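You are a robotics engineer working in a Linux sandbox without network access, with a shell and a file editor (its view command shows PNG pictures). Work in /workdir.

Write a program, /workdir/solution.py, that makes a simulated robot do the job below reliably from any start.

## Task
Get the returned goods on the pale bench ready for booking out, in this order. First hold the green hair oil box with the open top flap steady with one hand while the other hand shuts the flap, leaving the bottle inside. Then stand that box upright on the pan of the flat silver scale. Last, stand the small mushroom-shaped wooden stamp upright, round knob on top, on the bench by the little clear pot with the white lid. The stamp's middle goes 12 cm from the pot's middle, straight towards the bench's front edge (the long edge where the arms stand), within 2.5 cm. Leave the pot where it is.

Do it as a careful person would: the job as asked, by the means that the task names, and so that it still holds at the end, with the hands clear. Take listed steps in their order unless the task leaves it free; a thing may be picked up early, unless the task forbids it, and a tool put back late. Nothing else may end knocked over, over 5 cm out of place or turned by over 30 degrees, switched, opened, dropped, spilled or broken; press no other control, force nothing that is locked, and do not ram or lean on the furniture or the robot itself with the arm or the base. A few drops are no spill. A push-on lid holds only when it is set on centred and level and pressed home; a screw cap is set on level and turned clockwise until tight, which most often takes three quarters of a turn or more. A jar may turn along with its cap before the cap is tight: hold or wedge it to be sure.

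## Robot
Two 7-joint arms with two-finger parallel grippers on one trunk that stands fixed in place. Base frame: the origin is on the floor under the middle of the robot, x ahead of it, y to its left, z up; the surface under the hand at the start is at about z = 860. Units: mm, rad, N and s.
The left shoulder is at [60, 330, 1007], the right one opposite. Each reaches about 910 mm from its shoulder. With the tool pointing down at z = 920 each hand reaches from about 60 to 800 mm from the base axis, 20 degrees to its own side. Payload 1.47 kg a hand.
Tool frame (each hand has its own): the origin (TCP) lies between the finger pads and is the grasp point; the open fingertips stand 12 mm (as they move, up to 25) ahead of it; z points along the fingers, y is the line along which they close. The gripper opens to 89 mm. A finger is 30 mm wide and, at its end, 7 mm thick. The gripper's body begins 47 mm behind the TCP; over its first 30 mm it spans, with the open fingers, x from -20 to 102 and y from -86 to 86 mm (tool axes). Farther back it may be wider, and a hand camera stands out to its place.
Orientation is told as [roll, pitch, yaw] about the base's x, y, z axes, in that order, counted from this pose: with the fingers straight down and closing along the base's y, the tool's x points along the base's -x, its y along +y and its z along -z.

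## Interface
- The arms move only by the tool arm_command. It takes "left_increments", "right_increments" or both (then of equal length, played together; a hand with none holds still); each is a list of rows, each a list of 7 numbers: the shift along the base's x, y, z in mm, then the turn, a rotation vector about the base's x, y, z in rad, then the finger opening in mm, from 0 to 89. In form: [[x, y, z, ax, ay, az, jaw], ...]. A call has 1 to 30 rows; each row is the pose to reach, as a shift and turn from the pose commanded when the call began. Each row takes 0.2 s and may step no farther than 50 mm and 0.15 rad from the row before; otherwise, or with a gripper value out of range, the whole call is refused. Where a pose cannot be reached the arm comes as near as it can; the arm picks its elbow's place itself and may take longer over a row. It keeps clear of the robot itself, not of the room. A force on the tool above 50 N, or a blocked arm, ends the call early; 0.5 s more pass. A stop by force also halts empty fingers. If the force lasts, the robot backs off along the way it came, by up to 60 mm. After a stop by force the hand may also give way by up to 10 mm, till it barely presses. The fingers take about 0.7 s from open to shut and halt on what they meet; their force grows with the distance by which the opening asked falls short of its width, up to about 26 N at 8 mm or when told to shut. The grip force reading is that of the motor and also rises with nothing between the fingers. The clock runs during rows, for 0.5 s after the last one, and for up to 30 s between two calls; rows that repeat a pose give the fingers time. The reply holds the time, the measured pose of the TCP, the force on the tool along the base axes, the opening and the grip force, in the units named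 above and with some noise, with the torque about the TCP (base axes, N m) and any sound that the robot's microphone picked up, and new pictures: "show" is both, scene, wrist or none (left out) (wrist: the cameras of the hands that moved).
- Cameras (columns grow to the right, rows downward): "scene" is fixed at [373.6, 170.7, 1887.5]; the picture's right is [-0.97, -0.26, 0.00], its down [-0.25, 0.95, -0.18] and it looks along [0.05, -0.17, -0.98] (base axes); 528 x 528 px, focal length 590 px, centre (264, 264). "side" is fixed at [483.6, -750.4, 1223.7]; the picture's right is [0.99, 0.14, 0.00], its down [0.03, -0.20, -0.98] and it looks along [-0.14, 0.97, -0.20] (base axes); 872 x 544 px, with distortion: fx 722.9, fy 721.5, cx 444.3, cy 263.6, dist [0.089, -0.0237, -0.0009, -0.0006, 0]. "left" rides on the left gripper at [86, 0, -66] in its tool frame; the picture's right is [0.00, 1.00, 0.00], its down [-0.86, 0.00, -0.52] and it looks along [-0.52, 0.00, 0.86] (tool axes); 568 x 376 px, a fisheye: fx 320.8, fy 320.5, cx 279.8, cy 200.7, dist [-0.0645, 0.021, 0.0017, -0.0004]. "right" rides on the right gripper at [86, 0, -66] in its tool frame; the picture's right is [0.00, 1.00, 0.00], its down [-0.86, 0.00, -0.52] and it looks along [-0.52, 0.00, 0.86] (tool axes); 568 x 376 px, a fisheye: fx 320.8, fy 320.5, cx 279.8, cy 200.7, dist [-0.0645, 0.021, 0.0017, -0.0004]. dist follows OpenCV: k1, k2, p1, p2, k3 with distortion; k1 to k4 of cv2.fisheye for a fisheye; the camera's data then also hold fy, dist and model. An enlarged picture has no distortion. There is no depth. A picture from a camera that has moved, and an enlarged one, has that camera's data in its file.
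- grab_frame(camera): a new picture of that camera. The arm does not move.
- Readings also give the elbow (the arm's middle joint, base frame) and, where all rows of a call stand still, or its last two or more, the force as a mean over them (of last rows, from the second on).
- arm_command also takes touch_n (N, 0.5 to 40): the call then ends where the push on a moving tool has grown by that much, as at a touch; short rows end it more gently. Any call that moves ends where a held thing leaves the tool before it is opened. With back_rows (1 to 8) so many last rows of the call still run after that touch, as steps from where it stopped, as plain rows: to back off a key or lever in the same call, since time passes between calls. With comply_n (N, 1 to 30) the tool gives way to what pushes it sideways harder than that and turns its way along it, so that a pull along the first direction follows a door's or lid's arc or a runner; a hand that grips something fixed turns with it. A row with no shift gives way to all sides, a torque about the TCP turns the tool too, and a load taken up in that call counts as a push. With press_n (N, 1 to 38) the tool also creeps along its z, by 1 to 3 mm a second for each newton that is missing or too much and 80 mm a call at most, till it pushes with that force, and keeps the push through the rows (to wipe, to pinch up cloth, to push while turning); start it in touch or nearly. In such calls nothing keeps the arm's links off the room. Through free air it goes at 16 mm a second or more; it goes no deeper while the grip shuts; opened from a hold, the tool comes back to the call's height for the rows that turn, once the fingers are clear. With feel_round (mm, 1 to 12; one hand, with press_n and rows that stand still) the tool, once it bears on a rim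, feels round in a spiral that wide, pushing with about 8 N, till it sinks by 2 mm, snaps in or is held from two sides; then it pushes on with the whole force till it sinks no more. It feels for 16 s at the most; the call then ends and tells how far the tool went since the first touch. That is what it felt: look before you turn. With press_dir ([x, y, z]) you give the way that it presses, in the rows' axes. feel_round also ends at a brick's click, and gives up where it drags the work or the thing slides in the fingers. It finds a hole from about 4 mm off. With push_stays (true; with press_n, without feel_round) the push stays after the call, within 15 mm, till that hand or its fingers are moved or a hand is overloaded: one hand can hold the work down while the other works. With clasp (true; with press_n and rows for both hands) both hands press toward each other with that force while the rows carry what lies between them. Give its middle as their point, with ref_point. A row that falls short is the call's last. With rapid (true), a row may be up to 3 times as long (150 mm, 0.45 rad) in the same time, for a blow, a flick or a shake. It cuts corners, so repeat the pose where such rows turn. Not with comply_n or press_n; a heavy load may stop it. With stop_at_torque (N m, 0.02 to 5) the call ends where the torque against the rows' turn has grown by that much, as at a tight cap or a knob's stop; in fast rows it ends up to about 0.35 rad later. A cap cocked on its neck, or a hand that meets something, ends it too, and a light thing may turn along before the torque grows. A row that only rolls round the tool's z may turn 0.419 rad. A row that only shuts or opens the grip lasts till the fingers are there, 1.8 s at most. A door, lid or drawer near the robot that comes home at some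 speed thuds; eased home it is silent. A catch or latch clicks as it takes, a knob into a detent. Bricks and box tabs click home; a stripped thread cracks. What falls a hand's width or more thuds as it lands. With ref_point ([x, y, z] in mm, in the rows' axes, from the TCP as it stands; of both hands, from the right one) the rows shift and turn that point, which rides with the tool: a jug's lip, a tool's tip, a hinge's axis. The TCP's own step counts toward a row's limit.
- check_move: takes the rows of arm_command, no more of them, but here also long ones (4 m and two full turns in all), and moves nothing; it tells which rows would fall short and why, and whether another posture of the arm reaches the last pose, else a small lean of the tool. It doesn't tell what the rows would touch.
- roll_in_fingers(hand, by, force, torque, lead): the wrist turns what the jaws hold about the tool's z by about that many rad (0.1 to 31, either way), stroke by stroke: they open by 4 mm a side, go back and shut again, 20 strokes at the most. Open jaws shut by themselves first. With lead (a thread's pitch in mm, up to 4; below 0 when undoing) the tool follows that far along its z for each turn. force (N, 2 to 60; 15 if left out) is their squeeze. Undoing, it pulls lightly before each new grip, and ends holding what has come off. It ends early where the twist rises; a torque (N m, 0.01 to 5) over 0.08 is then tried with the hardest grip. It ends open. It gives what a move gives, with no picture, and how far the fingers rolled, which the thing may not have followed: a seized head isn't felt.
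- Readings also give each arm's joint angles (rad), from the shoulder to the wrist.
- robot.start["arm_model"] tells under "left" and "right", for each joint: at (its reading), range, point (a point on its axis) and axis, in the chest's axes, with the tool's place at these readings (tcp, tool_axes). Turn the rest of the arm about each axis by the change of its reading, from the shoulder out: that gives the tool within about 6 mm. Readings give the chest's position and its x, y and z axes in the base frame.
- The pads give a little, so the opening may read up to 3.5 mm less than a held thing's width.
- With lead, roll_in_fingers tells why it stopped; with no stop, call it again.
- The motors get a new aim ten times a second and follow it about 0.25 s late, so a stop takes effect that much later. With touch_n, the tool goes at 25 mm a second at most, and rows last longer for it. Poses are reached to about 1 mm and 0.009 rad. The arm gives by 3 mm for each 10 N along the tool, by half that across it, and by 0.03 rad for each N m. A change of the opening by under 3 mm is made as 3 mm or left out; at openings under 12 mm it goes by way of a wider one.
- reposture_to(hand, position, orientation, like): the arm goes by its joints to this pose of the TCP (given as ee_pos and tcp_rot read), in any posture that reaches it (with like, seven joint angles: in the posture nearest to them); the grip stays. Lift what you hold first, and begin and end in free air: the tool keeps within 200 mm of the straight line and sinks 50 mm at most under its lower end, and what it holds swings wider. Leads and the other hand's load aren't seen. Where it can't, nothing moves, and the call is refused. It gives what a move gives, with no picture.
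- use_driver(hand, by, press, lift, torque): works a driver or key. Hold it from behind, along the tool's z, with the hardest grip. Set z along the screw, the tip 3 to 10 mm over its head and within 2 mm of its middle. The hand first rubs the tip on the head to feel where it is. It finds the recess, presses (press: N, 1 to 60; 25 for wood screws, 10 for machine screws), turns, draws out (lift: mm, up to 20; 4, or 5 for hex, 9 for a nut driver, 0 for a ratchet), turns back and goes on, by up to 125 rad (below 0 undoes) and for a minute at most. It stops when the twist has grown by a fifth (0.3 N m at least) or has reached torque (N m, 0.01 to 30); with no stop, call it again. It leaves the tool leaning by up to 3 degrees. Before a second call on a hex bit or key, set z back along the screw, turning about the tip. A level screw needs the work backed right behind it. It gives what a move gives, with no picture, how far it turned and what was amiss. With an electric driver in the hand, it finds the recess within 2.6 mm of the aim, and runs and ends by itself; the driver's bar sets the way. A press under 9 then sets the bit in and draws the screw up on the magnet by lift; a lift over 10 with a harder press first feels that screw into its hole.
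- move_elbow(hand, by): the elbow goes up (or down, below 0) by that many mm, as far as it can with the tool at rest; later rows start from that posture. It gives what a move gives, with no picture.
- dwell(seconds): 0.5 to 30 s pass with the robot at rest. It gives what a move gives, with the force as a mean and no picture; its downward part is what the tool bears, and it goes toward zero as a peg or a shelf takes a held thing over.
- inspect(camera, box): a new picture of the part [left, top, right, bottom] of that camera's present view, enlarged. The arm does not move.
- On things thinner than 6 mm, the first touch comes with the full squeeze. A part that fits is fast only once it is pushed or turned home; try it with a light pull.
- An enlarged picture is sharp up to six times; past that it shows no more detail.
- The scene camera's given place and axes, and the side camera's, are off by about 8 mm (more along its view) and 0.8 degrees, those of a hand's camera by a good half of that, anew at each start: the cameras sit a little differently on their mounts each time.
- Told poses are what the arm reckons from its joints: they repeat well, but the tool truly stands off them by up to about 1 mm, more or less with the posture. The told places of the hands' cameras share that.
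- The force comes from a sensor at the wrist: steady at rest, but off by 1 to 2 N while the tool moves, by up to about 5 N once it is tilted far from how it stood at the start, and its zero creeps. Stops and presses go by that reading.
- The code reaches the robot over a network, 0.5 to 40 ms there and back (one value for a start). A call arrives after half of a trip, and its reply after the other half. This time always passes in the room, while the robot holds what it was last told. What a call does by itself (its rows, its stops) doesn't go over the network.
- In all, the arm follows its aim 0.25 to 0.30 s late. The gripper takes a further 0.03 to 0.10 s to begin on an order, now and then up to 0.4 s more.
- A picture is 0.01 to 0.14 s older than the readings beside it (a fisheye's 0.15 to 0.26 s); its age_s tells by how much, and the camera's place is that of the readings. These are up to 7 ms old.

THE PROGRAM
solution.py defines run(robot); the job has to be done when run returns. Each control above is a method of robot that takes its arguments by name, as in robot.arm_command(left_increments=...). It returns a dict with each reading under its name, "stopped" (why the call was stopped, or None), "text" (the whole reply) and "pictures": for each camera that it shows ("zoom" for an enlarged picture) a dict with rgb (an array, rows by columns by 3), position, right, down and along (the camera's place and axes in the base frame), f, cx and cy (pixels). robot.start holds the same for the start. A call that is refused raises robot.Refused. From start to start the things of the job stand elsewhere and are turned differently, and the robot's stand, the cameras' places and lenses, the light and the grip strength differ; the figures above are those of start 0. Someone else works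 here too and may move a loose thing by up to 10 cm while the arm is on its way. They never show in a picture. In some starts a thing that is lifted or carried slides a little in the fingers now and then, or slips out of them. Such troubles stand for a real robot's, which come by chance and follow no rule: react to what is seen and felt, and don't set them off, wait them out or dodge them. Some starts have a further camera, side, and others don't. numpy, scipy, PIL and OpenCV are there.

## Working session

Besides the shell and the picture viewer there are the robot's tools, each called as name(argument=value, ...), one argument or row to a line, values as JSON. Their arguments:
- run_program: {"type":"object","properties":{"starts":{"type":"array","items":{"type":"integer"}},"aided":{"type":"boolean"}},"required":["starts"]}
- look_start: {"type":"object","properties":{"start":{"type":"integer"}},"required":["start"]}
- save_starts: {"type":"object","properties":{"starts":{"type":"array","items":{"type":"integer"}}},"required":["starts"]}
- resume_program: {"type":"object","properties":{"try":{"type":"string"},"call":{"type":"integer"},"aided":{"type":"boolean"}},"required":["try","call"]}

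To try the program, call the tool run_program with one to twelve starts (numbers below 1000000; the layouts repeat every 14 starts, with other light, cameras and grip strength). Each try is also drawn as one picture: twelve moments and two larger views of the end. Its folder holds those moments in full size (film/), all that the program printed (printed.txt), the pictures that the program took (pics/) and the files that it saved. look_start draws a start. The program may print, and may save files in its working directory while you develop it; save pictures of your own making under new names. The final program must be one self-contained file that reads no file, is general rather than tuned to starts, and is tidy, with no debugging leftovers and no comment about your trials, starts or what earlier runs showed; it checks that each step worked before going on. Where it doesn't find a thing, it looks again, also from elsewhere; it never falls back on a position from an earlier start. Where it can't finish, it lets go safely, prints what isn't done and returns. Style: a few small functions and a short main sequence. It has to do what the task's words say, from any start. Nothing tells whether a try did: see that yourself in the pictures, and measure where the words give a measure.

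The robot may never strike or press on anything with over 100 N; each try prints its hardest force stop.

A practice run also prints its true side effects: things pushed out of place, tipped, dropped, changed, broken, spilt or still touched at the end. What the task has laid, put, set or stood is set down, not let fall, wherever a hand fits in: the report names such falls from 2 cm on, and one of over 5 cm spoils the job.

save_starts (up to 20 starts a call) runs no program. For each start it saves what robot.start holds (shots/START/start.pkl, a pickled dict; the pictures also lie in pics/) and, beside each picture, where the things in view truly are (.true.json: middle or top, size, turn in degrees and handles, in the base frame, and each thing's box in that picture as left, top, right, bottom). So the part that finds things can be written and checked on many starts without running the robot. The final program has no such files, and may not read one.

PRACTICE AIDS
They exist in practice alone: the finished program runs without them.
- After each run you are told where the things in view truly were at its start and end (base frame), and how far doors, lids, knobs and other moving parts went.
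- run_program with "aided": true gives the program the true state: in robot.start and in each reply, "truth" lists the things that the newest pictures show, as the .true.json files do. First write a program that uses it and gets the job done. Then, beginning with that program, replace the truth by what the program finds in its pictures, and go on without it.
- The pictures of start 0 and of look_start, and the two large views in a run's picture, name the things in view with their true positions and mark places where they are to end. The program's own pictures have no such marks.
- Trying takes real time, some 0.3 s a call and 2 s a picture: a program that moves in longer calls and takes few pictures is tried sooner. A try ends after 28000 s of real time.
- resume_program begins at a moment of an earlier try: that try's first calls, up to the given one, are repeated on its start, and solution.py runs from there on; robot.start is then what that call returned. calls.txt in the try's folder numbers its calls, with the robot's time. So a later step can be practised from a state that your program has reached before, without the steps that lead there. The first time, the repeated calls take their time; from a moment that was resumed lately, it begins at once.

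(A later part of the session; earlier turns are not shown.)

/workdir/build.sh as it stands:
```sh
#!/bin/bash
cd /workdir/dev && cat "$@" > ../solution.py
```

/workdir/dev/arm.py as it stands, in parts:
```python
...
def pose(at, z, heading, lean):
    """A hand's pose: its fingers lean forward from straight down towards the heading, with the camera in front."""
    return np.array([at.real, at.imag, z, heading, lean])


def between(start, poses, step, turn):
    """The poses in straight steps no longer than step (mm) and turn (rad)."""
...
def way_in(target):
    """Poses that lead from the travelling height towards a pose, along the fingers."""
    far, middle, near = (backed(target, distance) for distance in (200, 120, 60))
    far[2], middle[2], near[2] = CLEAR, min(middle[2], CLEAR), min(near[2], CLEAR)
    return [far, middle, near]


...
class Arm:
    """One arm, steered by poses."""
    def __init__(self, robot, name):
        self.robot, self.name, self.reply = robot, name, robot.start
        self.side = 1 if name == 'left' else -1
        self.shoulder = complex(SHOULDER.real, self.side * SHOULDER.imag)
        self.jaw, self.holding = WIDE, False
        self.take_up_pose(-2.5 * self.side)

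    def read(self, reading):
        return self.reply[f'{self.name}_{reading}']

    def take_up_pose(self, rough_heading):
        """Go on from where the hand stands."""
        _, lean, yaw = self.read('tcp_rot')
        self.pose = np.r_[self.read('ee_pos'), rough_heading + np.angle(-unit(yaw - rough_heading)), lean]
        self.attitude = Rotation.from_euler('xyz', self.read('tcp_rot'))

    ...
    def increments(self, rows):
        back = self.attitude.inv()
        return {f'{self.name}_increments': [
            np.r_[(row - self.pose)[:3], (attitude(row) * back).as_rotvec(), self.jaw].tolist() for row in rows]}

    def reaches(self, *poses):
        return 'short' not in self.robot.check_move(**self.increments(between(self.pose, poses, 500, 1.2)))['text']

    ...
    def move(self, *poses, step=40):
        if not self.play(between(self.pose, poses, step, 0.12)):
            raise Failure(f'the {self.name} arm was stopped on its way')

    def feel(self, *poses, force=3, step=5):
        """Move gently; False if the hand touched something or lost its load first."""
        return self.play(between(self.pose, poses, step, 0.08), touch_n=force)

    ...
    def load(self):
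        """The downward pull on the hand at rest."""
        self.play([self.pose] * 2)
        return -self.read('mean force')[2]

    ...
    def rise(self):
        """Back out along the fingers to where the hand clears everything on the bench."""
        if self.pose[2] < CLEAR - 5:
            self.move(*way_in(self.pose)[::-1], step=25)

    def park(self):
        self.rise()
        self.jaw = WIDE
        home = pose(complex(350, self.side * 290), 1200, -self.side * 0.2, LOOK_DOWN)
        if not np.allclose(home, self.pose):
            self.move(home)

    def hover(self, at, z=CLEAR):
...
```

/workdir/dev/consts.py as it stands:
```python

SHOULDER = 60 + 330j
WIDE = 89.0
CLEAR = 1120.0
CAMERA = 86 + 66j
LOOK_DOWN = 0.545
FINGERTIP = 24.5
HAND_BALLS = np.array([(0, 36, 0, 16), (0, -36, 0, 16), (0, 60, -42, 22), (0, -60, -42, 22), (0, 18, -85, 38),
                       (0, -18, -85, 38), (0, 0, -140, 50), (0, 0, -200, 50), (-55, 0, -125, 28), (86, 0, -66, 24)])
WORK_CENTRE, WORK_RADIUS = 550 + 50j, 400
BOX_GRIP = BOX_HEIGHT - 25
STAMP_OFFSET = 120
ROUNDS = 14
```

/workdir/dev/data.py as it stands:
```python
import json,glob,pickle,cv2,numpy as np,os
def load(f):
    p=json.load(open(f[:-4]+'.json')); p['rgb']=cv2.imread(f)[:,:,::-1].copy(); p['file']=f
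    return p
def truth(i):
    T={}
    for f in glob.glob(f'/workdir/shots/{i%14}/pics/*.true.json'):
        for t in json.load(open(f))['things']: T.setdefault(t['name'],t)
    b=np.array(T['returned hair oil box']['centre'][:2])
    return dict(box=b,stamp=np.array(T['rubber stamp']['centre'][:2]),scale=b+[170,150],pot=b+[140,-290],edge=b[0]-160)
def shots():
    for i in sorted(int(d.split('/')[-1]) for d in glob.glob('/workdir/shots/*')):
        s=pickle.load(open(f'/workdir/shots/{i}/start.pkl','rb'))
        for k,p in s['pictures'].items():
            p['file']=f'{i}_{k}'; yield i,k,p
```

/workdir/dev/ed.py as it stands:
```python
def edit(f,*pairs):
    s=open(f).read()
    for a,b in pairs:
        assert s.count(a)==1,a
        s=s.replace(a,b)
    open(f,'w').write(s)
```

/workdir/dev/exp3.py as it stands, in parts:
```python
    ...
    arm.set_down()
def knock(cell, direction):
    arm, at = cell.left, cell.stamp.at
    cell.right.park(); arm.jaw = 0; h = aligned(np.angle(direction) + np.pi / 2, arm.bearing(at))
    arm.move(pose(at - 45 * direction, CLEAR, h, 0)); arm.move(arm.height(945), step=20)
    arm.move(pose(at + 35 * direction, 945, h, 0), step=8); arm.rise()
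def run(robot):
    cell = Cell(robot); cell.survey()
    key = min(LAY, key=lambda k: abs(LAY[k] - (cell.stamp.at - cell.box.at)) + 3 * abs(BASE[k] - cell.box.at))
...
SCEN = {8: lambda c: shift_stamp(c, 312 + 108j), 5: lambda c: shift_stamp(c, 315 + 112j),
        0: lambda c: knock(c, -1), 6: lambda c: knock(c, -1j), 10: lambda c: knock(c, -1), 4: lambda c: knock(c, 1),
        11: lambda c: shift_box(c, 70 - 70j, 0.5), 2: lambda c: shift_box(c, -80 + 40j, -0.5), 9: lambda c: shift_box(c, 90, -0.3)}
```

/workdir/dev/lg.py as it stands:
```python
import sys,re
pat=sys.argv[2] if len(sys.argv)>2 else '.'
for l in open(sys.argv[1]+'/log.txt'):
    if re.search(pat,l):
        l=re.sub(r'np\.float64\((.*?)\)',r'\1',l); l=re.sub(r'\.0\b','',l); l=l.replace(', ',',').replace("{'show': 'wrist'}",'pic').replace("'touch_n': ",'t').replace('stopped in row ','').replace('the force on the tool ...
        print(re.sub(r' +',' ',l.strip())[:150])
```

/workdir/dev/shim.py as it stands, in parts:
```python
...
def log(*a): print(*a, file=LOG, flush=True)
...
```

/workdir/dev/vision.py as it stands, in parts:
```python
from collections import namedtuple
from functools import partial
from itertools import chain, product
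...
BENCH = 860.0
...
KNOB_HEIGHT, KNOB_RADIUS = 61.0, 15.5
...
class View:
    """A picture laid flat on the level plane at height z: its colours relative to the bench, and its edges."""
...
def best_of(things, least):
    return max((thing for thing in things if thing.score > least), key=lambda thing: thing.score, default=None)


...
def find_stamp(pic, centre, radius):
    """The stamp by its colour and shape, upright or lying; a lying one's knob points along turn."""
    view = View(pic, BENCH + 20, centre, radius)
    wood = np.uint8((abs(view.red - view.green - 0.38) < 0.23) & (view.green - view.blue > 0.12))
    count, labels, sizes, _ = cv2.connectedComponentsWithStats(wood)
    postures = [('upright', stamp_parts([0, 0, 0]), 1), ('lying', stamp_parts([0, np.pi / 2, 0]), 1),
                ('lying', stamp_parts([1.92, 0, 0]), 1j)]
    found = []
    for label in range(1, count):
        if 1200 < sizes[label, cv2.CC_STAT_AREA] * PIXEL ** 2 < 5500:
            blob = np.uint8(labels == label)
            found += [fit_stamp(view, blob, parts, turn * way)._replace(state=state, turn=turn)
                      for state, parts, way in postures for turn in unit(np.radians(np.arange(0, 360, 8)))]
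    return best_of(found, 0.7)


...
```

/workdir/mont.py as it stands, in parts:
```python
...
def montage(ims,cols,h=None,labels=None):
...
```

View /workdir/v/a.png

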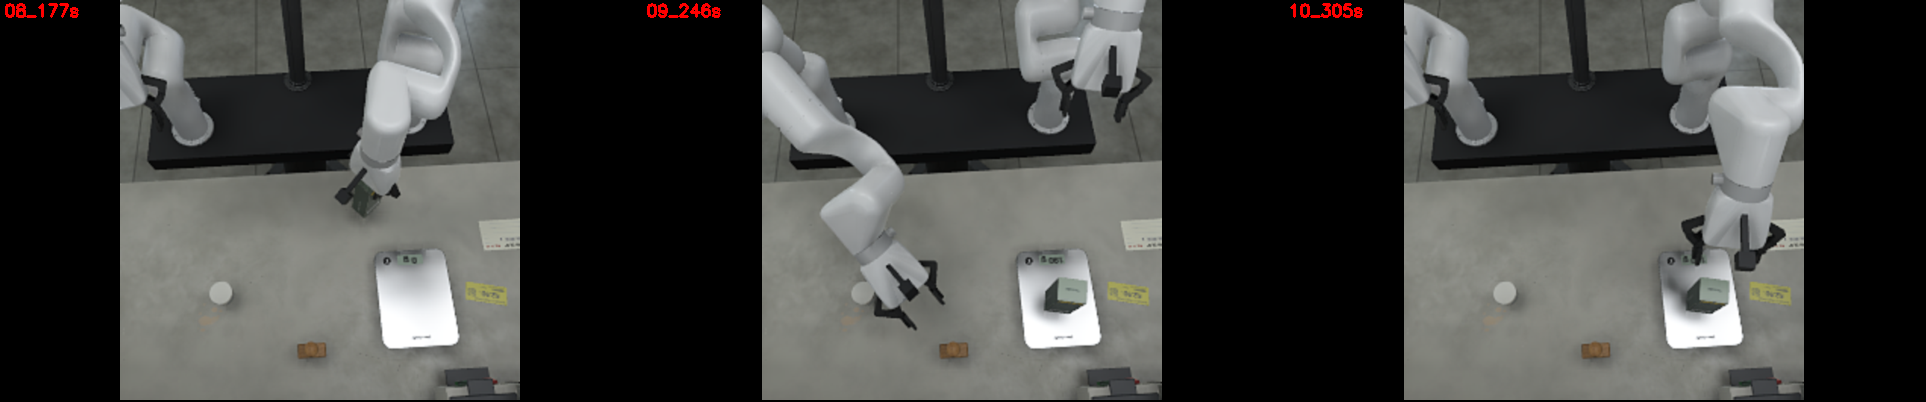

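```bash
cd /workdir && grep -n -E " (250\.7|232\.3) s" runs/021_start226/calls.txt | head -3; python3 - <<'E'
import pickle
s=pickle.load(open('/workdir/shots/2/start.pkl','rb'))
for h in ('left','right'):
    m=s['arm_model'][h]
    js=m['joints'] if 'joints' in m else m
    print(h,[ (j['at'],j['range']) for j in js] if isinstance(js,list) else m)
E
cat > dev/exp2.py <<'E'


def run(robot):
    R, L = Arm(robot, 'right'), Arm(robot, 'left')
    print(R.pose.round(2), R.read('joint angles'), R.read('elbow'), L.read('joint angles'), L.read('elbow'))
    R.jaw = 66
    g = pose(731.89 + 13.91j, 918, 0.67, 1)
    print(robot.check_move(**R.increments(between(R.pose, [g], 5, 0.08)))['text'][:300])
    R.feel(g); print(R.reply['text'][:400])
    R.park(); print(R.read('joint angles'), R.read('elbow'))
E
./build.sh vision.py consts.py arm.py job.py exp2.py
```

```text
152:152 232.3 s arm_command
153:153 232.3 s check_move
188:188 250.7 s arm_command
left {'at': [0.96761, -0.56426, -0.17191, 1.68023, -0.10437, 2.01551, -2.36544], 'range': [[-3.05433, 3.05433], [-2.02458, 2.05949], [-3.05433, 3.05433], [-0.05236, 3.15905], [-3.05433, 3.05433], [-1.65806, 3.10669], [-3.05433, 3.05433]], 'point': [[60.0, 330.0, 0.0], [60.0, 330.0, 0.0], [-28.9, 459.1, 247.6], [3.3, 428.2, 275.2], [205.2, 240.3, 492.6], [205.2, 240.3, 492.6], [259.7, 187.1, 395.7]], 'axis': [[0.0, 0.0, -1.0], [0.8236, 0.5672, 0.0], [0.3033, -0.4405, -0.845], [0.7294, 0.6779, -0.0915], [-0.6426, 0.6331, -0.4315], [0.701, 0.7132, 0.0025], [-0.0028, -0.0007, 1.0]], 'slides': [False, False, False, False, False, False, False], 'tcp': [260.1, 187.2, 245.9], 'tool_axes': [[-1.0, 0.0006, -0.0028], [0.0006, 1.0, 0.0007], [0.0028, 0.0007, -1.0]]}
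right {'at': [0.73269, -0.17942, -0.09215, 1.52088, -0.01658, 1.79961, -2.50315], 'range': [[-3.05433, 3.05433], [-2.02458, 2.05949], [-3.05433, 3.05433], [-0.05236, 3.15905], [-3.05433, 3.05433], [-1.65806, 3.10669], [-3.05433, 3.05433]], 'point': [[60.0, -330.0, 0.0], [60.0, -330.0, 0.0], [21.1, -365.0, 288.3], [62.6, -334.2, 297.6], [317.2, -147.0, 450.7], [317.2, -147.0, 450.7], [378.2, -101.7, 353.7]], 'axis': [[0.0, 0.0, 1.0], [-0.6688, 0.7434, 0.0], [-0.1327, -0.1193, 0.984], [-0.5986, 0.8009, 0.0164], [0.7824, 0.5802, 0.2266], [-0.5957, 0.8032, 0.0003], [-0.0004, 0.0001, -1.0]], 'slides': [False, False, False, False, False, False, False], 'tcp': [378.2, -101.7, 203.9], 'tool_axes': [[-1.0, 0.0002, 0.0004], [0.0002, 1.0, 0.0001], [-0.0004, 0.0001, -1.0]]}
```

resume_program(
  try="021_start226",
  call=188,
)

```text
start 226: the program ran to its end; ended at 256 s after 4 calls; force stops 0; side effects: none; picture: runs/022_start226/film.png
truly, at the start (base frame, mm): returned hair oil box middle [460.0, 100.0, 936.0], turned 0.0 degrees; hair oil box flap middle [460.0, 126.0, 1037.0], turned to 100.0 degrees (shut 0.0, open 160.0); check scale pan top [648.0, 250.0, 878.0], turned -90.0 degrees; rubber stamp middle [733.0, 8.0, 899.0], turned -90.0 degrees; bench front strip top [420.0, -50.0, 860.0], turned -90.0 degrees; hair oil flask middle [460.0, 100.0, 933.0], turned 0.0 degrees; sample pot lid middle [600.0, -190.0, 897.0], turned -90.0 degrees; sample pot middle [600.0, -190.0, 880.0], turned -90.0 degrees; check scale tare button middle [544.0, 195.0, 879.0], slid to -0.0 (shut 0.0, open 2.0)
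truly, at the end (base frame, mm): returned hair oil box middle [644.0, 248.0, 954.0], turned -101.0 degrees; hair oil box flap middle [642.0, 248.0, 1030.0], turned to -0.0 degrees (shut 0.0, open 160.0); check scale pan top [648.0, 250.0, 878.0], turned -90.0 degrees; rubber stamp middle [733.0, 8.0, 899.0], turned -90.0 degrees; bench front strip top [420.0, -50.0, 860.0], turned -90.0 degrees; check scale tare button middle [544.0, 195.0, 879.0], slid to -0.0 (shut 0.0, open 2.0); hair oil flask middle [643.0, 247.0, 951.0], turned -101.0 degrees; sample pot lid middle [600.0, -190.0, 897.0], turned -90.0 degrees; sample pot middle [600.0, -190.0, 880.0], turned -90.0 degrees; return slip card middle [490.0, 500.0, 860.0], turned -90.0 degrees; check scale middle [630.0, 250.0, 869.0], turned -90.0 degrees
truly, parts that move: hair oil box flap turns from 0 (shut) to 160 (open) degrees: 100 at the start, -0 to 100 on the way, -0 at the end; check scale tare button slides from 0 (shut) to 2 (open) mm: -0 at the start, -0 to -0 on the way, -0 at the end; copper brown shampoo bottle pump slides from 0 (shut) to 8 (open) mm: -0 at the start, -0 to -0 on the way, -0 at the end; slate blue tester bottle pump slides from 0 (shut) to 8 (open) mm: -0 at the start, -0 to -0 on the way, -0 at the end; green print key slides from 0 (shut) to 4 (open) mm: -0 at the start, -0 to -0 on the way, -0 at the end; ticket station power switch turns from -8 (shut) to 8 (open) degrees: 8 at the start, 8 to 8 on the way, 8 at the end; ticket roll lid turns from 0 (shut) to 105 (open) degrees: -0 at the start, -0 to -0 on the way, -0 at the end
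[ 6.920e+02 -1.810e+01  9.524e+02  6.700e-01  1.010e+00] [3.07, -0.651, -2.447, 1.471, 2.634, -0.169, -3.056] [272.0, -311.9, 1215.0] [-0.117, -0.991, 0.094, 2.306, 0.204, 1.288, -0.246] [-155.0, 300.0, 1210.9]
right hand would fall short: row 1, 2, 3, 4, 5, 6, 7, 8, 9, 10, 11 (row 1: joint 1, 7 at its end (1 is at the shoulder); short by 4.0 mm and 0.017 rad; another posture of the arm reaches the last pose)
clock: 251.5
left_ee_pos: [349.5, 289.6, 1199.9]
left_tcp_rot: [-0.009, 0.55, 2.939]
left_force: [0.0, -0.9, 0.4]
left_ft_torque: [0.14, 0.02, 0.07]
left_width: 88.4
left_grasp_force: 0.0
left_joint angles: [-0.117, -0.991, 0.094, 2.306, 0.204, 1.288, -0.246]
left_elbow: [-154.0, 300.1, 1211.0]
right_ee_pos: [693.3, -17.4, 952.8]
right_tcp_rot: [-0.007, 1.007, -2.475]
right_force: [0.1, 0.4, -0.5]
[1.431, -0.703, -0.492, 1.864, 2.452, -1.477, -2.452] [63.2, -485.9, 1260.0]
```

```bash
cd /workdir && python3 - <<'E'
import sys; sys.path.insert(0,'dev')
from ed import edit
edit('dev/arm.py',
("self.jaw, self.holding = WIDE, False","self.jaw, self.holding, self.rest_posture = WIDE, False, None"),
('''    def park(self):
        self.rise()
''','''    def park(self):
        """Go to the arm's resting place, and there undo a flipped wrist or elbow, which would cut its reach."""
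        self.rise()
'''),
('''        if not np.allclose(home, self.pose):
            self.move(home)
''','''        if np.allclose(home, self.pose):
            return
        self.move(home)
        self.rest_posture = self.rest_posture or list(self.read('joint angles'))
        if abs(np.subtract(self.read('joint angles'), self.rest_posture)).max() > 1.5:
            with suppress(self.robot.Refused):
                self.reply = self.robot.reposture_to(hand=self.name, position=self.read('ee_pos'),
                                                     orientation=self.read('tcp_rot'), like=self.rest_posture)
                self.take_up_pose(home[3])
'''))
edit('dev/vision.py',("from functools","from contextlib import suppress\nfrom functools"))
s=open('dev/shim.py').read()
s+='''_park = Arm.park
def park(s):
    t = s.reply['clock']; _park(s)
    if s.reply['clock'] != t: log('   PARK', s.name[0], np.round(s.read('joint angles'), 1).tolist())
Arm.park = park
'''
open('dev/shim.py','w').write(s)
E
cat > dev/exp2.py <<'E'


def run(robot):
    R = Arm(robot, 'right')
    R.rest_posture = [-0.117, -0.991, 0.094, 2.306, -0.204, 1.288, 0.246]
    R.park(); print(R.reply['text'][:60], R.read('joint angles'), R.read('elbow'), R.pose.round(2))
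    R.park(); print(R.reply['clock'], R.read('joint angles'), R.read('elbow'))
    print([R.reaches(*way_in(g), g) for g in [pose(731.89 + 13.91j, 918, 0.67, l) for l in (.35, .55, .8, 1)]])
E
./build.sh vision.py consts.py arm.py job.py exp2.py
```

```text
(no output)
```

resume_program(
  try="021_start226",
  call=188,
)

```text
start 226: the program ran to its end; ended at 261 s after 8 calls; force stops 0; side effects: none; picture: runs/023_start226/film.png
truly, at the start (base frame, mm): returned hair oil box middle [460.0, 100.0, 936.0], turned 0.0 degrees; hair oil box flap middle [460.0, 126.0, 1037.0], turned to 100.0 degrees (shut 0.0, open 160.0); check scale pan top [648.0, 250.0, 878.0], turned -90.0 degrees; rubber stamp middle [733.0, 8.0, 899.0], turned -90.0 degrees; bench front strip top [420.0, -50.0, 860.0], turned -90.0 degrees; hair oil flask middle [460.0, 100.0, 933.0], turned 0.0 degrees; sample pot lid middle [600.0, -190.0, 897.0], turned -90.0 degrees; sample pot middle [600.0, -190.0, 880.0], turned -90.0 degrees; check scale tare button middle [544.0, 195.0, 879.0], slid to -0.0 (shut 0.0, open 2.0)
truly, at the end (base frame, mm): returned hair oil box middle [644.0, 248.0, 954.0], turned -101.0 degrees; hair oil box flap middle [642.0, 248.0, 1030.0], turned to -0.0 degrees (shut 0.0, open 160.0); check scale pan top [648.0, 250.0, 878.0], turned -90.0 degrees; rubber stamp middle [733.0, 8.0, 899.0], turned -90.0 degrees; bench front strip top [420.0, -50.0, 860.0], turned -90.0 degrees; check scale tare button middle [544.0, 195.0, 879.0], slid to -0.0 (shut 0.0, open 2.0); sample pot lid middle [600.0, -190.0, 897.0], turned -90.0 degrees; sample pot middle [600.0, -190.0, 880.0], turned -90.0 degrees; return slip card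 middle [490.0, 500.0, 860.0], turned -90.0 degrees; check scale middle [630.0, 250.0, 869.0], turned -90.0 degrees
truly, parts that move: hair oil box flap turns from 0 (shut) to 160 (open) degrees: 100 at the start, -0 to 100 on the way, -0 at the end; check scale tare button slides from 0 (shut) to 2 (open) mm: -0 at the start, -0 to -0 on the way, -0 at the end; green print key slides from 0 (shut) to 4 (open) mm: -0 at the start, -0 to -0 on the way, -0 at the end; ticket station power switch turns from -8 (shut) to 8 (open) degrees: 8 at the start, 8 to 8 on the way, 8 at the end
clock: 260.3
left_ee_pos: [349.5, 289.6, 1200.0]
left_tcp_ro [0.176, -0.981, -0.04, 2.307, 0.002, 1.267, -0.063] [-151.2, -370.1, 1213.1] [ 3.5010e+02 -2.9090e+02  1.2004e+03  2.1000e-01  5.5000e-01]
261.1 [0.171, -0.981, -0.033, 2.309, 0.003, 1.265, -0.052] [-151.0, -367.8, 1213.9]
[True, True, True, True]
```

```bash
cd /workdir && python3 - <<'E'
s=open('dev/exp3.py').read()
a=s.index('def knock'); b=s.index('def run(robot)')
s=s[:a]+'''def knock(cell, direction):
    arm, at = cell.left, cell.stamp.at
    cell.right.park(); arm.jaw = 0; h = 0
    tip = lambda d, z: pose(at + d * direction - 8, z, h, 0.35)
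    arm.move(tip(-45, CLEAR)); arm.move(tip(-45, 945), step=20)
    arm.move(tip(35, 945), step=8); arm.rise()
'''+s[b:]
s=s.replace("6: lambda c: knock(c, -1j)","6: lambda c: knock(c, 1), 12: lambda c: knock(c, -1)")
open('dev/exp3.py','w').write(s)
E
./build.sh vision.py consts.py arm.py job.py shim.py exp3.py
```

```text
(no output)
```

run_program(
  starts=[224,230,236],
  aided=true,
)

```text
start 224: the program ran to its end; ended at 567 s after 347 calls; force stops 0; side effects: stamp tipped; picture: runs/024_start224/film.png
truly, at the start (base frame, mm): returned hair oil box middle [410.0, 100.0, 936.0], turned 0.0 degrees; hair oil box flap middle [410.0, 126.0, 1037.0], turned to 100.0 degrees (shut 0.0, open 160.0); check scale pan top [598.0, 250.0, 878.0], turned -90.0 degrees; rubber stamp middle [664.0, 35.0, 899.0], turned -90.0 degrees; bench front strip top [370.0, -50.0, 860.0], turned -90.0 degrees; hair oil flask middle [410.0, 100.0, 933.0], turned 0.0 degrees; sample pot lid middle [550.0, -190.0, 897.0], turned -90.0 degrees; sample pot middle [550.0, -190.0, 880.0], turned -90.0 degrees; check scale tare button middle [494.0, 195.0, 879.0], slid to -0.0 (shut 0.0, open 2.0)
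truly, at the end (base frame, mm): returned hair oil box middle [597.0, 255.0, 954.0], turned -24.0 degrees; hair oil box flap middle [596.0, 253.0, 1030.0], turned to -0.0 degrees (shut 0.0, open 160.0); check scale pan top [598.0, 250.0, 878.0], turned -90.0 degrees; rubber stamp middle [619.0, 35.0, 876.0], turned -90.0 degrees; bench front strip top [370.0, -50.0, 860.0], turned -90.0 degrees; hair oil flask middle [597.0, 255.0, 951.0], turned -24.0 degrees; check scale tare button middle [494.0, 195.0, 879.0], slid to -0.0 (shut 0.0, open 2.0); sample pot lid middle [550.0, -190.0, 897.0], turned -90.0 degrees; sample pot middle [550.0, -190.0, 880.0], turned -90.0 degrees; check scale middle [580.0, 250.0, 869.0], turned -90.0 degrees; return slip card middle [440.0, 500.0, 860.0], turned -90.0 degrees; old yellow offer ticket middle [580.0, 420.0, 860.0], turned -102.0 degrees
truly, parts that move: hair oil box flap turns from 0 (shut) to 160 (open) degrees: 100 at the start, -0 to 100 on the way, -0 at the end; check scale tare button slides from 0 (shut) to 2 (open) mm: -0 at the start, -0 to -0 on the way, -0 at the end; slate blue tester bottle pump slides from 0 (shut) to 8 (open) mm: -0 at the start, -0 to -0 on the way, -0 at the end; copper brown shampoo bottle pump slides from 0 (shut) to 8 (open) mm: -0 at the start, -0 to -0 on the way, -0 at the end; green print key slides from 0 (shut) to 4 (open) mm: -0 at the start, -0 to -0 on the way, -0 at the end; ticket station power switch turns from -8 (shut) to 8 (open) degrees: 8 at the start, 8 to 8 on the way, 8 at the end; ticket roll lid turns from 0 (shut) to 105 (open) degrees: -0 at the start, -0 to -0 on the way, -0 at the end
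shut_ weigh place! place! place! place! place! place! place! place! place! place! place! place! Not done: standing the stamp by the pot.

start 230: the program ran to its end; ended at 360 s after 270 calls; force stops 0; side effects: stamp tipped; picture: runs/024_start230/film.png
truly, at the start (base frame, mm): returned hair oil box middle [410.0, 50.0, 936.0], turned 0.0 degrees; hair oil box flap middle [410.0, 76.0, 1037.0], turned to 100.0 degrees (shut 0.0, open 160.0); check scale pan top [598.0, 200.0, 878.0], turned -90.0 degrees; rubber stamp middle [614.0, -3.0, 899.0], turned -90.0 degrees; bench front strip top [370.0, -100.0, 860.0], turned -90.0 degrees; hair oil flask middle [410.0, 50.0, 933.0], turned 0.0 degrees; check scale tare button middle [494.0, 145.0, 879.0], slid to -0.0 (shut 0.0, open 2.0); check scale middle [580.0, 200.0, 869.0], turned -90.0 degrees
truly, at the end (base frame, mm): returned hair oil box middle [600.0, 194.0, 954.0], turned -29.0 degrees; hair oil box flap middle [600.0, 192.0, 1030.0], turned to -0.0 degrees (shut 0.0, open 160.0); check scale pan top [598.0, 200.0, 878.0], turned -90.0 degrees; rubber stamp middle [659.0, -3.0, 876.0], turned -90.0 degrees; bench front strip top [370.0, -100.0, 860.0], turned -90.0 degrees; sample pot lid middle [550.0, -240.0, 897.0], turned -90.0 degrees; hair oil flask middle [600.0, 195.0, 951.0], turned -29.0 degrees; check scale tare button middle [494.0, 145.0, 879.0], slid to -0.0 (shut 0.0, open 2.0); sample pot middle [550.0, -240.0, 880.0], turned -90.0 degrees; return slip card middle [440.0, 450.0, 860.0], turned -90.0 degrees; check scale middle [580.0, 200.0, 869.0], turned -90.0 degrees; old yellow offer ticket middle [580.0, 370.0, 860.0], turned -102.0 degrees
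truly, parts that move: hair oil box flap turns from 0 (shut) to 160 (open) degrees: 100 at the start, -0 to 100 on the way, -0 at the end; check scale tare button slides from 0 (shut) to 2 (open) mm: -0 at the start, -0 to -0 on the way, -0 at the end; copper brown shampoo bottle pump slides from 0 (shut) to 8 (open) mm: -0 at the start, -0 to -0 on the way, -0 at the end; slate blue tester bottle pump slides from 0 (shut) to 8 (open) mm: -0 at the start, -0 to -0 on the way, -0 at the end; green print key slides from 0 (shut) to 4 (open) mm: -0 at the start, -0 to -0 on the way, -0 at the end; ticket station power switch turns from -8 (shut) to 8 (open) degrees: 8 at the start, 8 to 8 on the way, 8 at the end; ticket roll lid turns from 0 (shut) to 105 (open) degrees: -0 at the start, -0 to -0 on the way, -0 at the end; plum shampoo box flap turns from 0 (shut) to 160 (open) degrees: -0 at the start, -0 to -0 on the way, -0 at the end
shut_ weigh Trouble: the stamp was not found.
Trouble: the stamp was not found.
Trouble: the stamp was not found.
Not done: standing the stamp by the pot.

start 236: the program ran to its end; ended at 307 s after 243 calls; force stops 0; side effects: stamp tipped; picture: runs/024_start236/film.png
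truly, at the start (base frame, mm): returned hair oil box middle [460.0, 100.0, 936.0], turned 0.0 degrees; hair oil box flap middle [460.0, 126.0, 1037.0], turned to 100.0 degrees (shut 0.0, open 160.0); check scale pan top [648.0, 250.0, 878.0], turned -90.0 degrees; rubber stamp middle [715.0, 109.0, 899.0], turned -90.0 degrees; bench front strip top [420.0, -50.0, 860.0], turned -90.0 degrees; hair oil flask middle [460.0, 100.0, 933.0], turned 0.0 degrees; sample pot lid middle [600.0, -190.0, 897.0], turned -90.0 degrees; sample pot middle [600.0, -190.0, 880.0], turned -90.0 degrees; check scale tare button middle [544.0, 195.0, 879.0], slid to -0.0 (shut 0.0, open 2.0)
truly, at the end (base frame, mm): returned hair oil box middle [644.0, 249.0, 954.0], turned -96.0 degrees; hair oil box flap middle [642.0, 249.0, 1030.0], turned to -0.0 degrees (shut 0.0, open 160.0); check scale pan top [648.0, 250.0, 878.0], turned -90.0 degrees; rubber stamp middle [666.0, 109.0, 876.0], turned -90.0 degrees; bench front strip top [420.0, -50.0, 860.0], turned -90.0 degrees; check scale tare button middle [544.0, 195.0, 879.0], slid to -0.0 (shut 0.0, open 2.0); hair oil flask middle [644.0, 248.0, 951.0], turned -96.0 degrees; sample pot lid middle [600.0, -190.0, 897.0], turned -90.0 degrees; sample pot middle [600.0, -190.0, 880.0], turned -90.0 degrees; return slip card middle [490.0, 500.0, 860.0], turned -90.0 degrees; check scale middle [630.0, 250.0, 869.0], turned -90.0 degrees
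truly, parts that move: hair oil box flap turns from 0 (shut) to 160 (open) degrees: 100 at the start, -0 to 100 on the way, -0 at the end; check scale tare button slides from 0 (shut) to 2 (open) mm: -0 at the start, -0 to -0 on the way, -0 at the end; copper brown shampoo bottle pump slides from 0 (shut) to 8 (open) mm: -0 at the start, -0 to -0 on the way, -0 at the end; slate blue tester bottle pump slides from 0 (shut) to 8 (open) mm: -0 at the start, -0 to -0 on the way, -0 at the end; green print key slides from 0 (shut) to 4 (open) mm: -0 at the start, -0 to -0 on the way, -0 at the end; ticket roll lid turns from 0 (shut) to 105 (open) degrees: -0 at the start, -0 to -0 on the way, -0 at the end; ticket station power switch turns from -8 (shut) to 8 (open) degrees: 8 at the start, 8 to 8 on the way, 8 at the end
shut_ weigh Trouble: no hand has the room and the reach to take the stamp.
Trouble: no hand has the room and the reach to take the stamp.
Trouble: no hand has the room and the reach to take the stamp.
Not done: standing the stamp by the pot.
```

```bash
cd /workdir && echo 224; python3 dev/lg.py runs/024_start224 2>/dev/null| awk '/STEP end weigh/{f=1} f{print}' | grep -E "stamp|STOP|j (66|26)" | grep -v pic | cut -c1-125 | head -12; echo 230; python3 dev/lg.py runs/024_start230 "find_stamp" | sed -n '3,12p'; echo 236;  python3 dev/lg.py runs/024_start236 "find_stamp" | sed -n '3,8p'; for s in 224 230 236; do python3 dev/lg.py runs/024_start$s PARK | awk '{print $2,$3}' | sort | uniq -c | sort -rn | awk '{printf "%s%s ",$2,$3}' | cut -c1-330; echo; done
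```

```text
224
SEE find_stamp r 130 cam [597,39,1221] ('0.82',599,38,176,'lying',860)
STEP place_stamp
r 235.9 [567,40.4,1120,3.07,-0.15] j 66 at [566.6,40.8,1118.4] F [-0.4,-0.4,0] w 66 0
SEE find_stamp r 50 cam [471,47,1172] None
STEP end place_stamp False
SEE find_stamp r 130 cam [598,39,1221] ('0.82',599,34,-176,'lying',860)
STEP place_stamp
r 264.1 [567.33,32.1,1120,3.21,-0.15] j 66 at [566.7,32.9,1119.1] F [0.3,-0.1,0.4] w 66 0.1
SEE find_stamp r 50 cam [472,25,1172] None
STEP end place_stamp False
SEE find_stamp r 130 cam [598,36,1221] ('0.81',599,38,176,'lying',860)
STEP place_stamp
230
SEE find_stamp r 130 cam [609,-8,1221] ('0.90',609,-7,0,'upright',860)
SEE find_stamp r 400 cam [382,-179,1871] None
SEE find_stamp r 400 cam [388,282,1302] None
SEE find_stamp r 400 cam [388,-282,1302] None
SEE find_stamp r 400 cam [598,249,1302] ('0.78',897,-270,24,'upright',860)
SEE find_stamp r 130 cam [841,-274,1226] None
SEE find_stamp r 130 cam [836,-270,1222] None
SEE find_stamp r 400 cam [599,-151,1302] None
SEE find_stamp r 400 cam [399,50,1301] None
SEE find_stamp r 400 cam [382,-179,1871] None
236
SEE find_stamp r 130 cam [711,117,1222] ('0.89',711,117,176,'upright',860)
SEE find_stamp r 400 cam [484,132,1895] ('0.81',651,84,-176,'lying',860)
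SEE find_stamp r 130 cam [651,84,1222] ('0.82',641,120,176,'lying',860)
SEE find_stamp r 130 cam [642,120,1222] ('0.83',642,115,-176,'lying',860)
SEE find_stamp r 130 cam [642,116,1222] ('0.80',640,117,-176,'lying',860)
SEE find_stamp r 130 cam [640,117,1222] ('0.83',641,115,-176,'lying',860)
l[0.2,-1,-0,2.3,-0,1.3,-0] r[-0.1,-1,0.1,2.3,0.2,1.3,-0.2] l[0.3,-1,-0.1,2.3,-0.1,1.3,0] r[0.5,-1,-0.2,2.3,-0.3,1.3,0.2] r[0.3,-1,-0.1,2.3,-0.1,1.3,0] l[-0.3,-1,0.2,2.3,0.4,1.3,-0.4] l[-0,-1,0.1,2.3,0.2,1.3,-0.2] r[0.8,-1.1,-0.3,2.3,-0.4,1.4,0.4] l[0.2,-1,-0,2.3,0,1.3,-0.1] r[0.8,-1.1,-0.3,2.3,-0.5,1.4,0.4] r[0.6,-1,-0.2,2.3,-0.

r[-0.1,-1,0.1,2.3,0.2,1.3,-0.2] r[-0.1,-1,0.1,2.3,0.2,1.3,-0.3] l[0,-1,0,2.3,0.1,1.3,-0.2] l[-0.1,-1,0.1,2.3,0.2,1.3,-0.2] r[-0.2,-1,0.1,2.3,0.2,1.3,-0.3] l[-0,-1,0,2.3,0.1,1.3,-0.2] l[0.1,-1,0,2.3,0.1,1.3,-0.1] l[-0.2,-1,0.1,2.3,0.2,1.3,-0.3] l[-0.1,-1,0.1,2.3,0.2,1.3,-0.3] l[-0,-1,0.1,2.3,0.2,1.3,-0.2] 

r[-0,-1,0,2.3,0.1,1.3,-0.2] l[0.5,-1,-0.2,2.3,-0.2,1.3,0.2] l[0.7,-1,-0.2,2.3,-0.4,1.3,0.3] r[0.3,-1,-0.1,2.3,-0.1,1.3,0] r[0.4,-1,-0.1,2.3,-0.2,1.3,0.1] r[0.4,-1,-0.1,2.3,-0.1,1.3,0.1] r[-0,-1,0.1,2.3,0.1,1.3,-0.2] l[0.7,-1,-0.2,2.3,-0.4,1.4,0.3] l[-0.2,-1,0.1,2.3,0.2,1.3,-0.3] l[-0.1,-1,0.1,2.3,0.2,1.3,-0.3] 
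```

```bash
cd /workdir && python3 - <<'E'
import sys; sys.path[:0]=['.','dev']
from data import *; import vision; from vision import *; from mont import montage
def pick(d,cam):
    return [f[:-5]+'.png' for f in sorted(glob.glob(f'runs/{d}/pics/*t.json')) if np.abs(np.array(json.load(open(f))['position'])-cam).max()<1.6][-1]
ims=[]
for d,cam,at in (('024_start224',(471,47,1172),599+38j),('024_start230',(599,-151,1302),680-3j),('024_start230',(399,50,1301),680-3j)):
    f=pick(d,cam); p=load(f); print(f)
    v=View(p,880,at,90)
    wood=(abs(v.red-v.green-0.38)<0.23)&(v.green-v.blue>0.12)
    im=np.uint8(np.clip(np.exp(np.dstack([v.blue,v.green,v.red]))*150,0,255)); m=im.copy(); m[wood]=(255,0,255)
    ims+=[im[::-1],m[::-1]]
    b=vision.best_of; vision.best_of=lambda t,l:b(t,0); print(find_stamp(p,at,130)); vision.best_of=b
print([l for l in open('runs/024_start230/log.txt') if 'find_stamp' in l][1:3])
cv2.imwrite('v/a.png',montage(ims,6,230))
E
```

```text
runs/024_start224/pics/213_right.png
Thing(at=np.complex128(594.0881752033758+32.923768644009286j), turn=np.complex128(-0.9975640502598242-0.06975647374412527j), score=np.float64(0.8315412186379928), state='lying', floor=860.0)
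runs/024_start230/pics/293_right.png
Thing(at=np.complex128(663.9310784614307-10.11492245693023j), turn=np.complex128(-0.24192189559966779+0.9702957262759965j), score=np.float64(0.45), state='upright', floor=860.0)
runs/024_start230/pics/227_left.png
None
["   SEE find_stamp r 130 cam [630.0, -1.0, 1222.0] ('0.85', 609, -8, 176, 'upright', 860.0)\n", "   SEE find_stamp r 130 cam [609.0, -8.0, 1221.0] ('0.90', 609, -7, 0, 'upright', 860.0)\n"]
```

View /workdir/v/a.png

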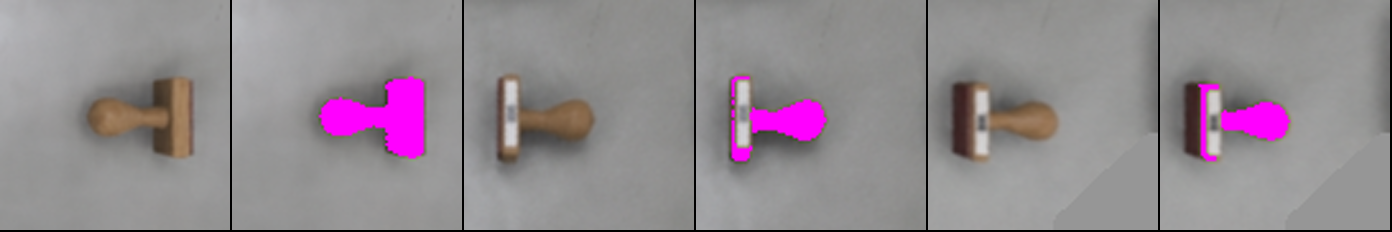

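```bash
cd /workdir && python3 - <<'E'
import sys; sys.path.insert(0,'dev')
from ed import edit
edit('dev/vision.py',
('''    view = View(pic, BENCH + 20, centre, radius)
    wood = np.uint8((abs(view.red - view.green - 0.38) < 0.23) & (view.green - view.blue > 0.12))
''','''    view = View(pic, BENCH + 20, centre, radius + KNOB_HEIGHT)
    wood = np.uint8((abs(view.red - view.green - 0.38) < 0.23) & (view.green - view.blue > 0.12))
    beside_wood = cv2.morphologyEx(wood, cv2.MORPH_CLOSE, np.ones((11, 11)))
    label_rim = cv2.dilate(beside_wood & (view.light > 0.1), np.ones((3, 3)))
    wood = cv2.morphologyEx(wood | label_rim, cv2.MORPH_CLOSE, np.ones((3, 3)))
'''))
E
cat > /tmp/s.py <<'E'
import sys; sys.path[:0]=['/workdir','/workdir/dev']
from data import *; import vision; from vision import *; from mont import montage
def masks(v):
    wood=np.uint8((abs(v.red-v.green-0.38)<0.23)&(v.green-v.blue>0.12))
    return [wood]+[cv2.morphologyEx(wood,cv2.MORPH_CLOSE,cv2.getStructuringElement(cv2.MORPH_ELLIPSE,(k,k))) for k in (7,9)]+[wood|(cv2.dilate(wood,np.ones((9,9)))&(v.light>0.12))]
rows=[]
for d,at in (('024_start230',680-3j),('024_start224',599+38j),('017_start135',720+208j)):
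  n=0
  for f in sorted(glob.glob(f'/workdir/runs/{d}/pics/*t.json'))[::-1]:
    p=json.load(open(f))
    if p['position'][2]<1235 and abs(complex(*p['position'][:2])-at)<90 and n<(2 if '230' in d else 1) and (d!='017_start135' or 'right' in f and p['position'][2]>1200):
        p=load(f[:-5]+'.png'); v=View(p,880,at-(20 if '230' in d else 0),60); n+=1
        im=np.uint8(np.clip(np.exp(np.dstack([v.blue,v.green,v.red]))*150,0,255))
        rows+=[im]+[np.where(m[...,None]>0,np.uint8([255,0,255]),im) for m in masks(v)]
cv2.imwrite('/workdir/v/a.png',montage(rows,10,140))
E
python3 /tmp/s.py
```

```text
(no output)
```

View /workdir/v/a.png

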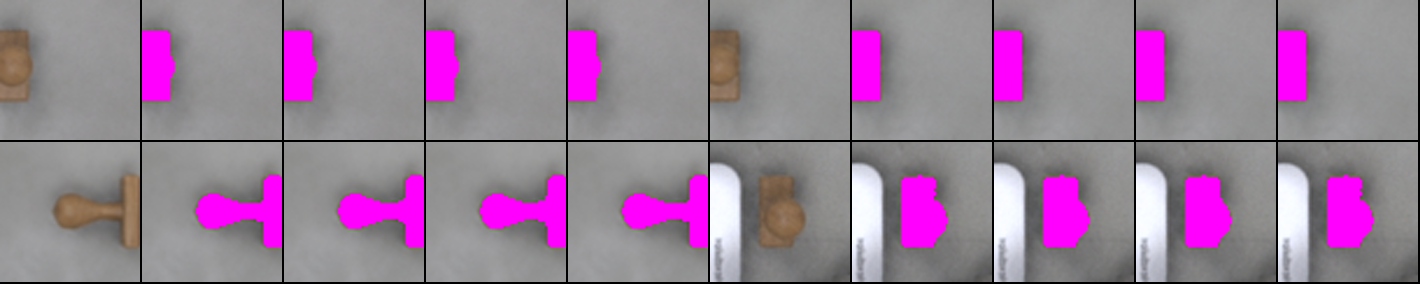

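```bash
cd /workdir && cat > /tmp/s.py <<'E'
import sys; sys.path[:0]=['/workdir','/workdir/dev']
from data import *; import vision
src=open('/workdir/dev/vision.py').read()
a=src.index('    beside_wood'); b=src.index('    count, labels, sizes')
V={'none':'','c7':'    wood = cv2.morphologyEx(wood, cv2.MORPH_CLOSE, cv2.getStructuringElement(cv2.MORPH_ELLIPSE, (7, 7)))\n','c9':'    wood = cv2.morphologyEx(wood, cv2.MORPH_CLOSE, cv2.getStructuringElement(cv2.MORPH_ELLIPSE, (9, 9)))\n',
 'c9+rubber':'    wood = np.uint8((abs(view.red - view.green - 0.38) < 0.23) & (view.green - view.blue > -0.1))\n    wood = cv2.morphologyEx(wood, cv2.MORPH_CLOSE, cv2.getStructuringElement(cv2.MORPH_ELLIPSE, (9, 9)))\n'}
F={}
for k,v in V.items():
    g={}; exec((src[:a]+v+src[b:]).replace('best_of(found, 0.7)','best_of(found, 0.3)'),g); F[k]=g['find_stamp']
fs=sorted(glob.glob('/workdir/runs/024_start230/pics/*.png'))
late=[f for f in fs if 'side' not in f][-24:-12]
for f,at in [(f,681-3j) for f in late]+[('/workdir/runs/024_start224/pics/213_right.png',597+35j)]:
    p=load(f); r=[F[k](p,at,60) for k in F]
    if any(r): print(f[-13:-4],np.round(p['position']),' | '.join('%.2f %s %2.0f'%(t.score,t.state[0],abs(t.at-at)) if t else '-' for t in r))
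E
python3 /tmp/s.py
```

```text
/230_left [ 583.  194. 1221.] 0.39 l 42 | 0.54 l  6 | 0.57 l  6 | 0.65 l  4
/233_left [ 602.  194. 1221.] 0.39 l 41 | 0.52 l  6 | 0.54 l  6 | 0.64 l  4
238_right [ 544. -242. 1220.] 0.37 l 46 | 0.54 l  6 | 0.54 l  3 | 0.67 l  3
240_scene [ 382. -179. 1871.] - | 0.49 u  2 | 0.53 l 32 | 0.61 l 17
/241_left [ 388.  282. 1301.] - | 0.33 l 14 | 0.38 l 15 | 0.58 l 12
242_right [ 389. -283. 1301.] - | 0.42 l  8 | 0.48 l 10 | 0.70 l 10
/245_left [ 599.  249. 1302.] 0.39 l 39 | 0.47 l 47 | 0.51 l  9 | 0.59 l  7
253_right [ 853. -313. 1221.] 0.59 l  2 | 0.61 l  2 | 0.60 l  2 | 0.61 l  2
258_right [ 600. -151. 1302.] 0.47 u 19 | 0.48 l 56 | 0.61 l  3 | 0.69 l  8
/262_left [ 400.   48. 1300.] - | 0.44 u 31 | 0.47 l 59 | 0.67 l  8
/265_left [ 583.  196. 1221.] 0.39 l 42 | 0.52 l  4 | 0.55 l  7 | 0.64 l  4
213_right [ 471.   48. 1172.] 0.82 l  4 | 0.82 l  4 | 0.82 l  4 | 0.86 l  3
```

```bash
cd /workdir && python3 - <<'E'
s=open('/tmp/s.py').read()
a=s.index("V={"); b=s.index("F={}")
s=s[:a]+'''W='    wood = np.uint8((abs(view.red - view.green - 0.38) < 0.23) & (view.green - view.blue > %s))\\n'
L='    wood = cv2.morphologyEx(wood | cv2.dilate(wood, np.ones((%d, %d))) & (view.light > %s), cv2.MORPH_CLOSE, np.ones((%d, %d)))\\n'
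V={1:W%0.12+L%(15,15,0.1,5,5),2:W%-0.1+L%(15,15,0.1,5,5),3:W%-0.1+L%(15,15,0.1,7,7),4:W%-0.1+L%(11,11,0.05,5,5)}
'''+s[b:]
s+='''
from vision import *; from mont import montage
ims=[]
for f in [f for f in late if f[-13:-4] in ('253_right','258_right','/230_left','240_scene')]:
    v=View(load(f),880,660-3j,70); g={'view':v,'cv2':cv2,'np':np}; exec('\\n'.join(l.strip() for l in V[2].split('\\n')),g)
    im=np.uint8(np.clip(np.exp(np.dstack([v.blue,v.green,v.red]))*150,0,255)); ims+=[im,np.where(g['wood'][...,None]>0,np.uint8([255,0,255]),im)]
cv2.imwrite('/workdir/v/a.png',montage(ims,8,170))
'''
open('/tmp/s.py','w').write(s)
E
python3 /tmp/s.py
```

```text
/230_left [ 583.  194. 1221.] 0.64 l  3 | 0.76 l  1 | 0.80 l  1 | 0.76 l  1
/233_left [ 602.  194. 1221.] 0.65 l  5 | 0.71 l  2 | 0.85 l  2 | 0.71 l  2
238_right [ 544. -242. 1220.] 0.62 l  5 | 0.74 l  6 | 0.87 l  5 | 0.74 l  6
240_scene [ 382. -179. 1871.] 0.54 l 22 | 0.74 l 15 | 0.84 l 14 | 0.76 l 15
/241_left [ 388.  282. 1301.] 0.43 l  6 | 0.52 l 14 | 0.60 l 65 | 0.58 l 68
242_right [ 389. -283. 1301.] 0.48 l  7 | 0.72 l 12 | 0.77 l 12 | 0.74 l 12
/245_left [ 599.  249. 1302.] 0.50 l 48 | 0.68 l  5 | 0.78 l  3 | 0.69 l  5
250_right [ 859. -313. 1226.] 0.42 l 36 | 0.42 l 36 | 0.43 l 36 | 0.41 l 34
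253_right [ 853. -313. 1221.] 0.63 l  9 | 0.62 l 10 | 0.63 l 10 | 0.70 l  7
258_right [ 600. -151. 1302.] 0.81 l  6 | 0.89 l  7 | 0.83 l  8 | 0.89 l  7
/262_left [ 400.   48. 1300.] 0.51 l 10 | 0.78 l 10 | 0.83 l 10 | 0.69 l 10
/265_left [ 583.  196. 1221.] 0.65 l  5 | 0.76 l  1 | 0.81 l  1 | 0.76 l  1
213_right [ 471.   48. 1172.] 0.82 l  4 | 0.85 l  3 | 0.85 l  3 | 0.85 l  3
```

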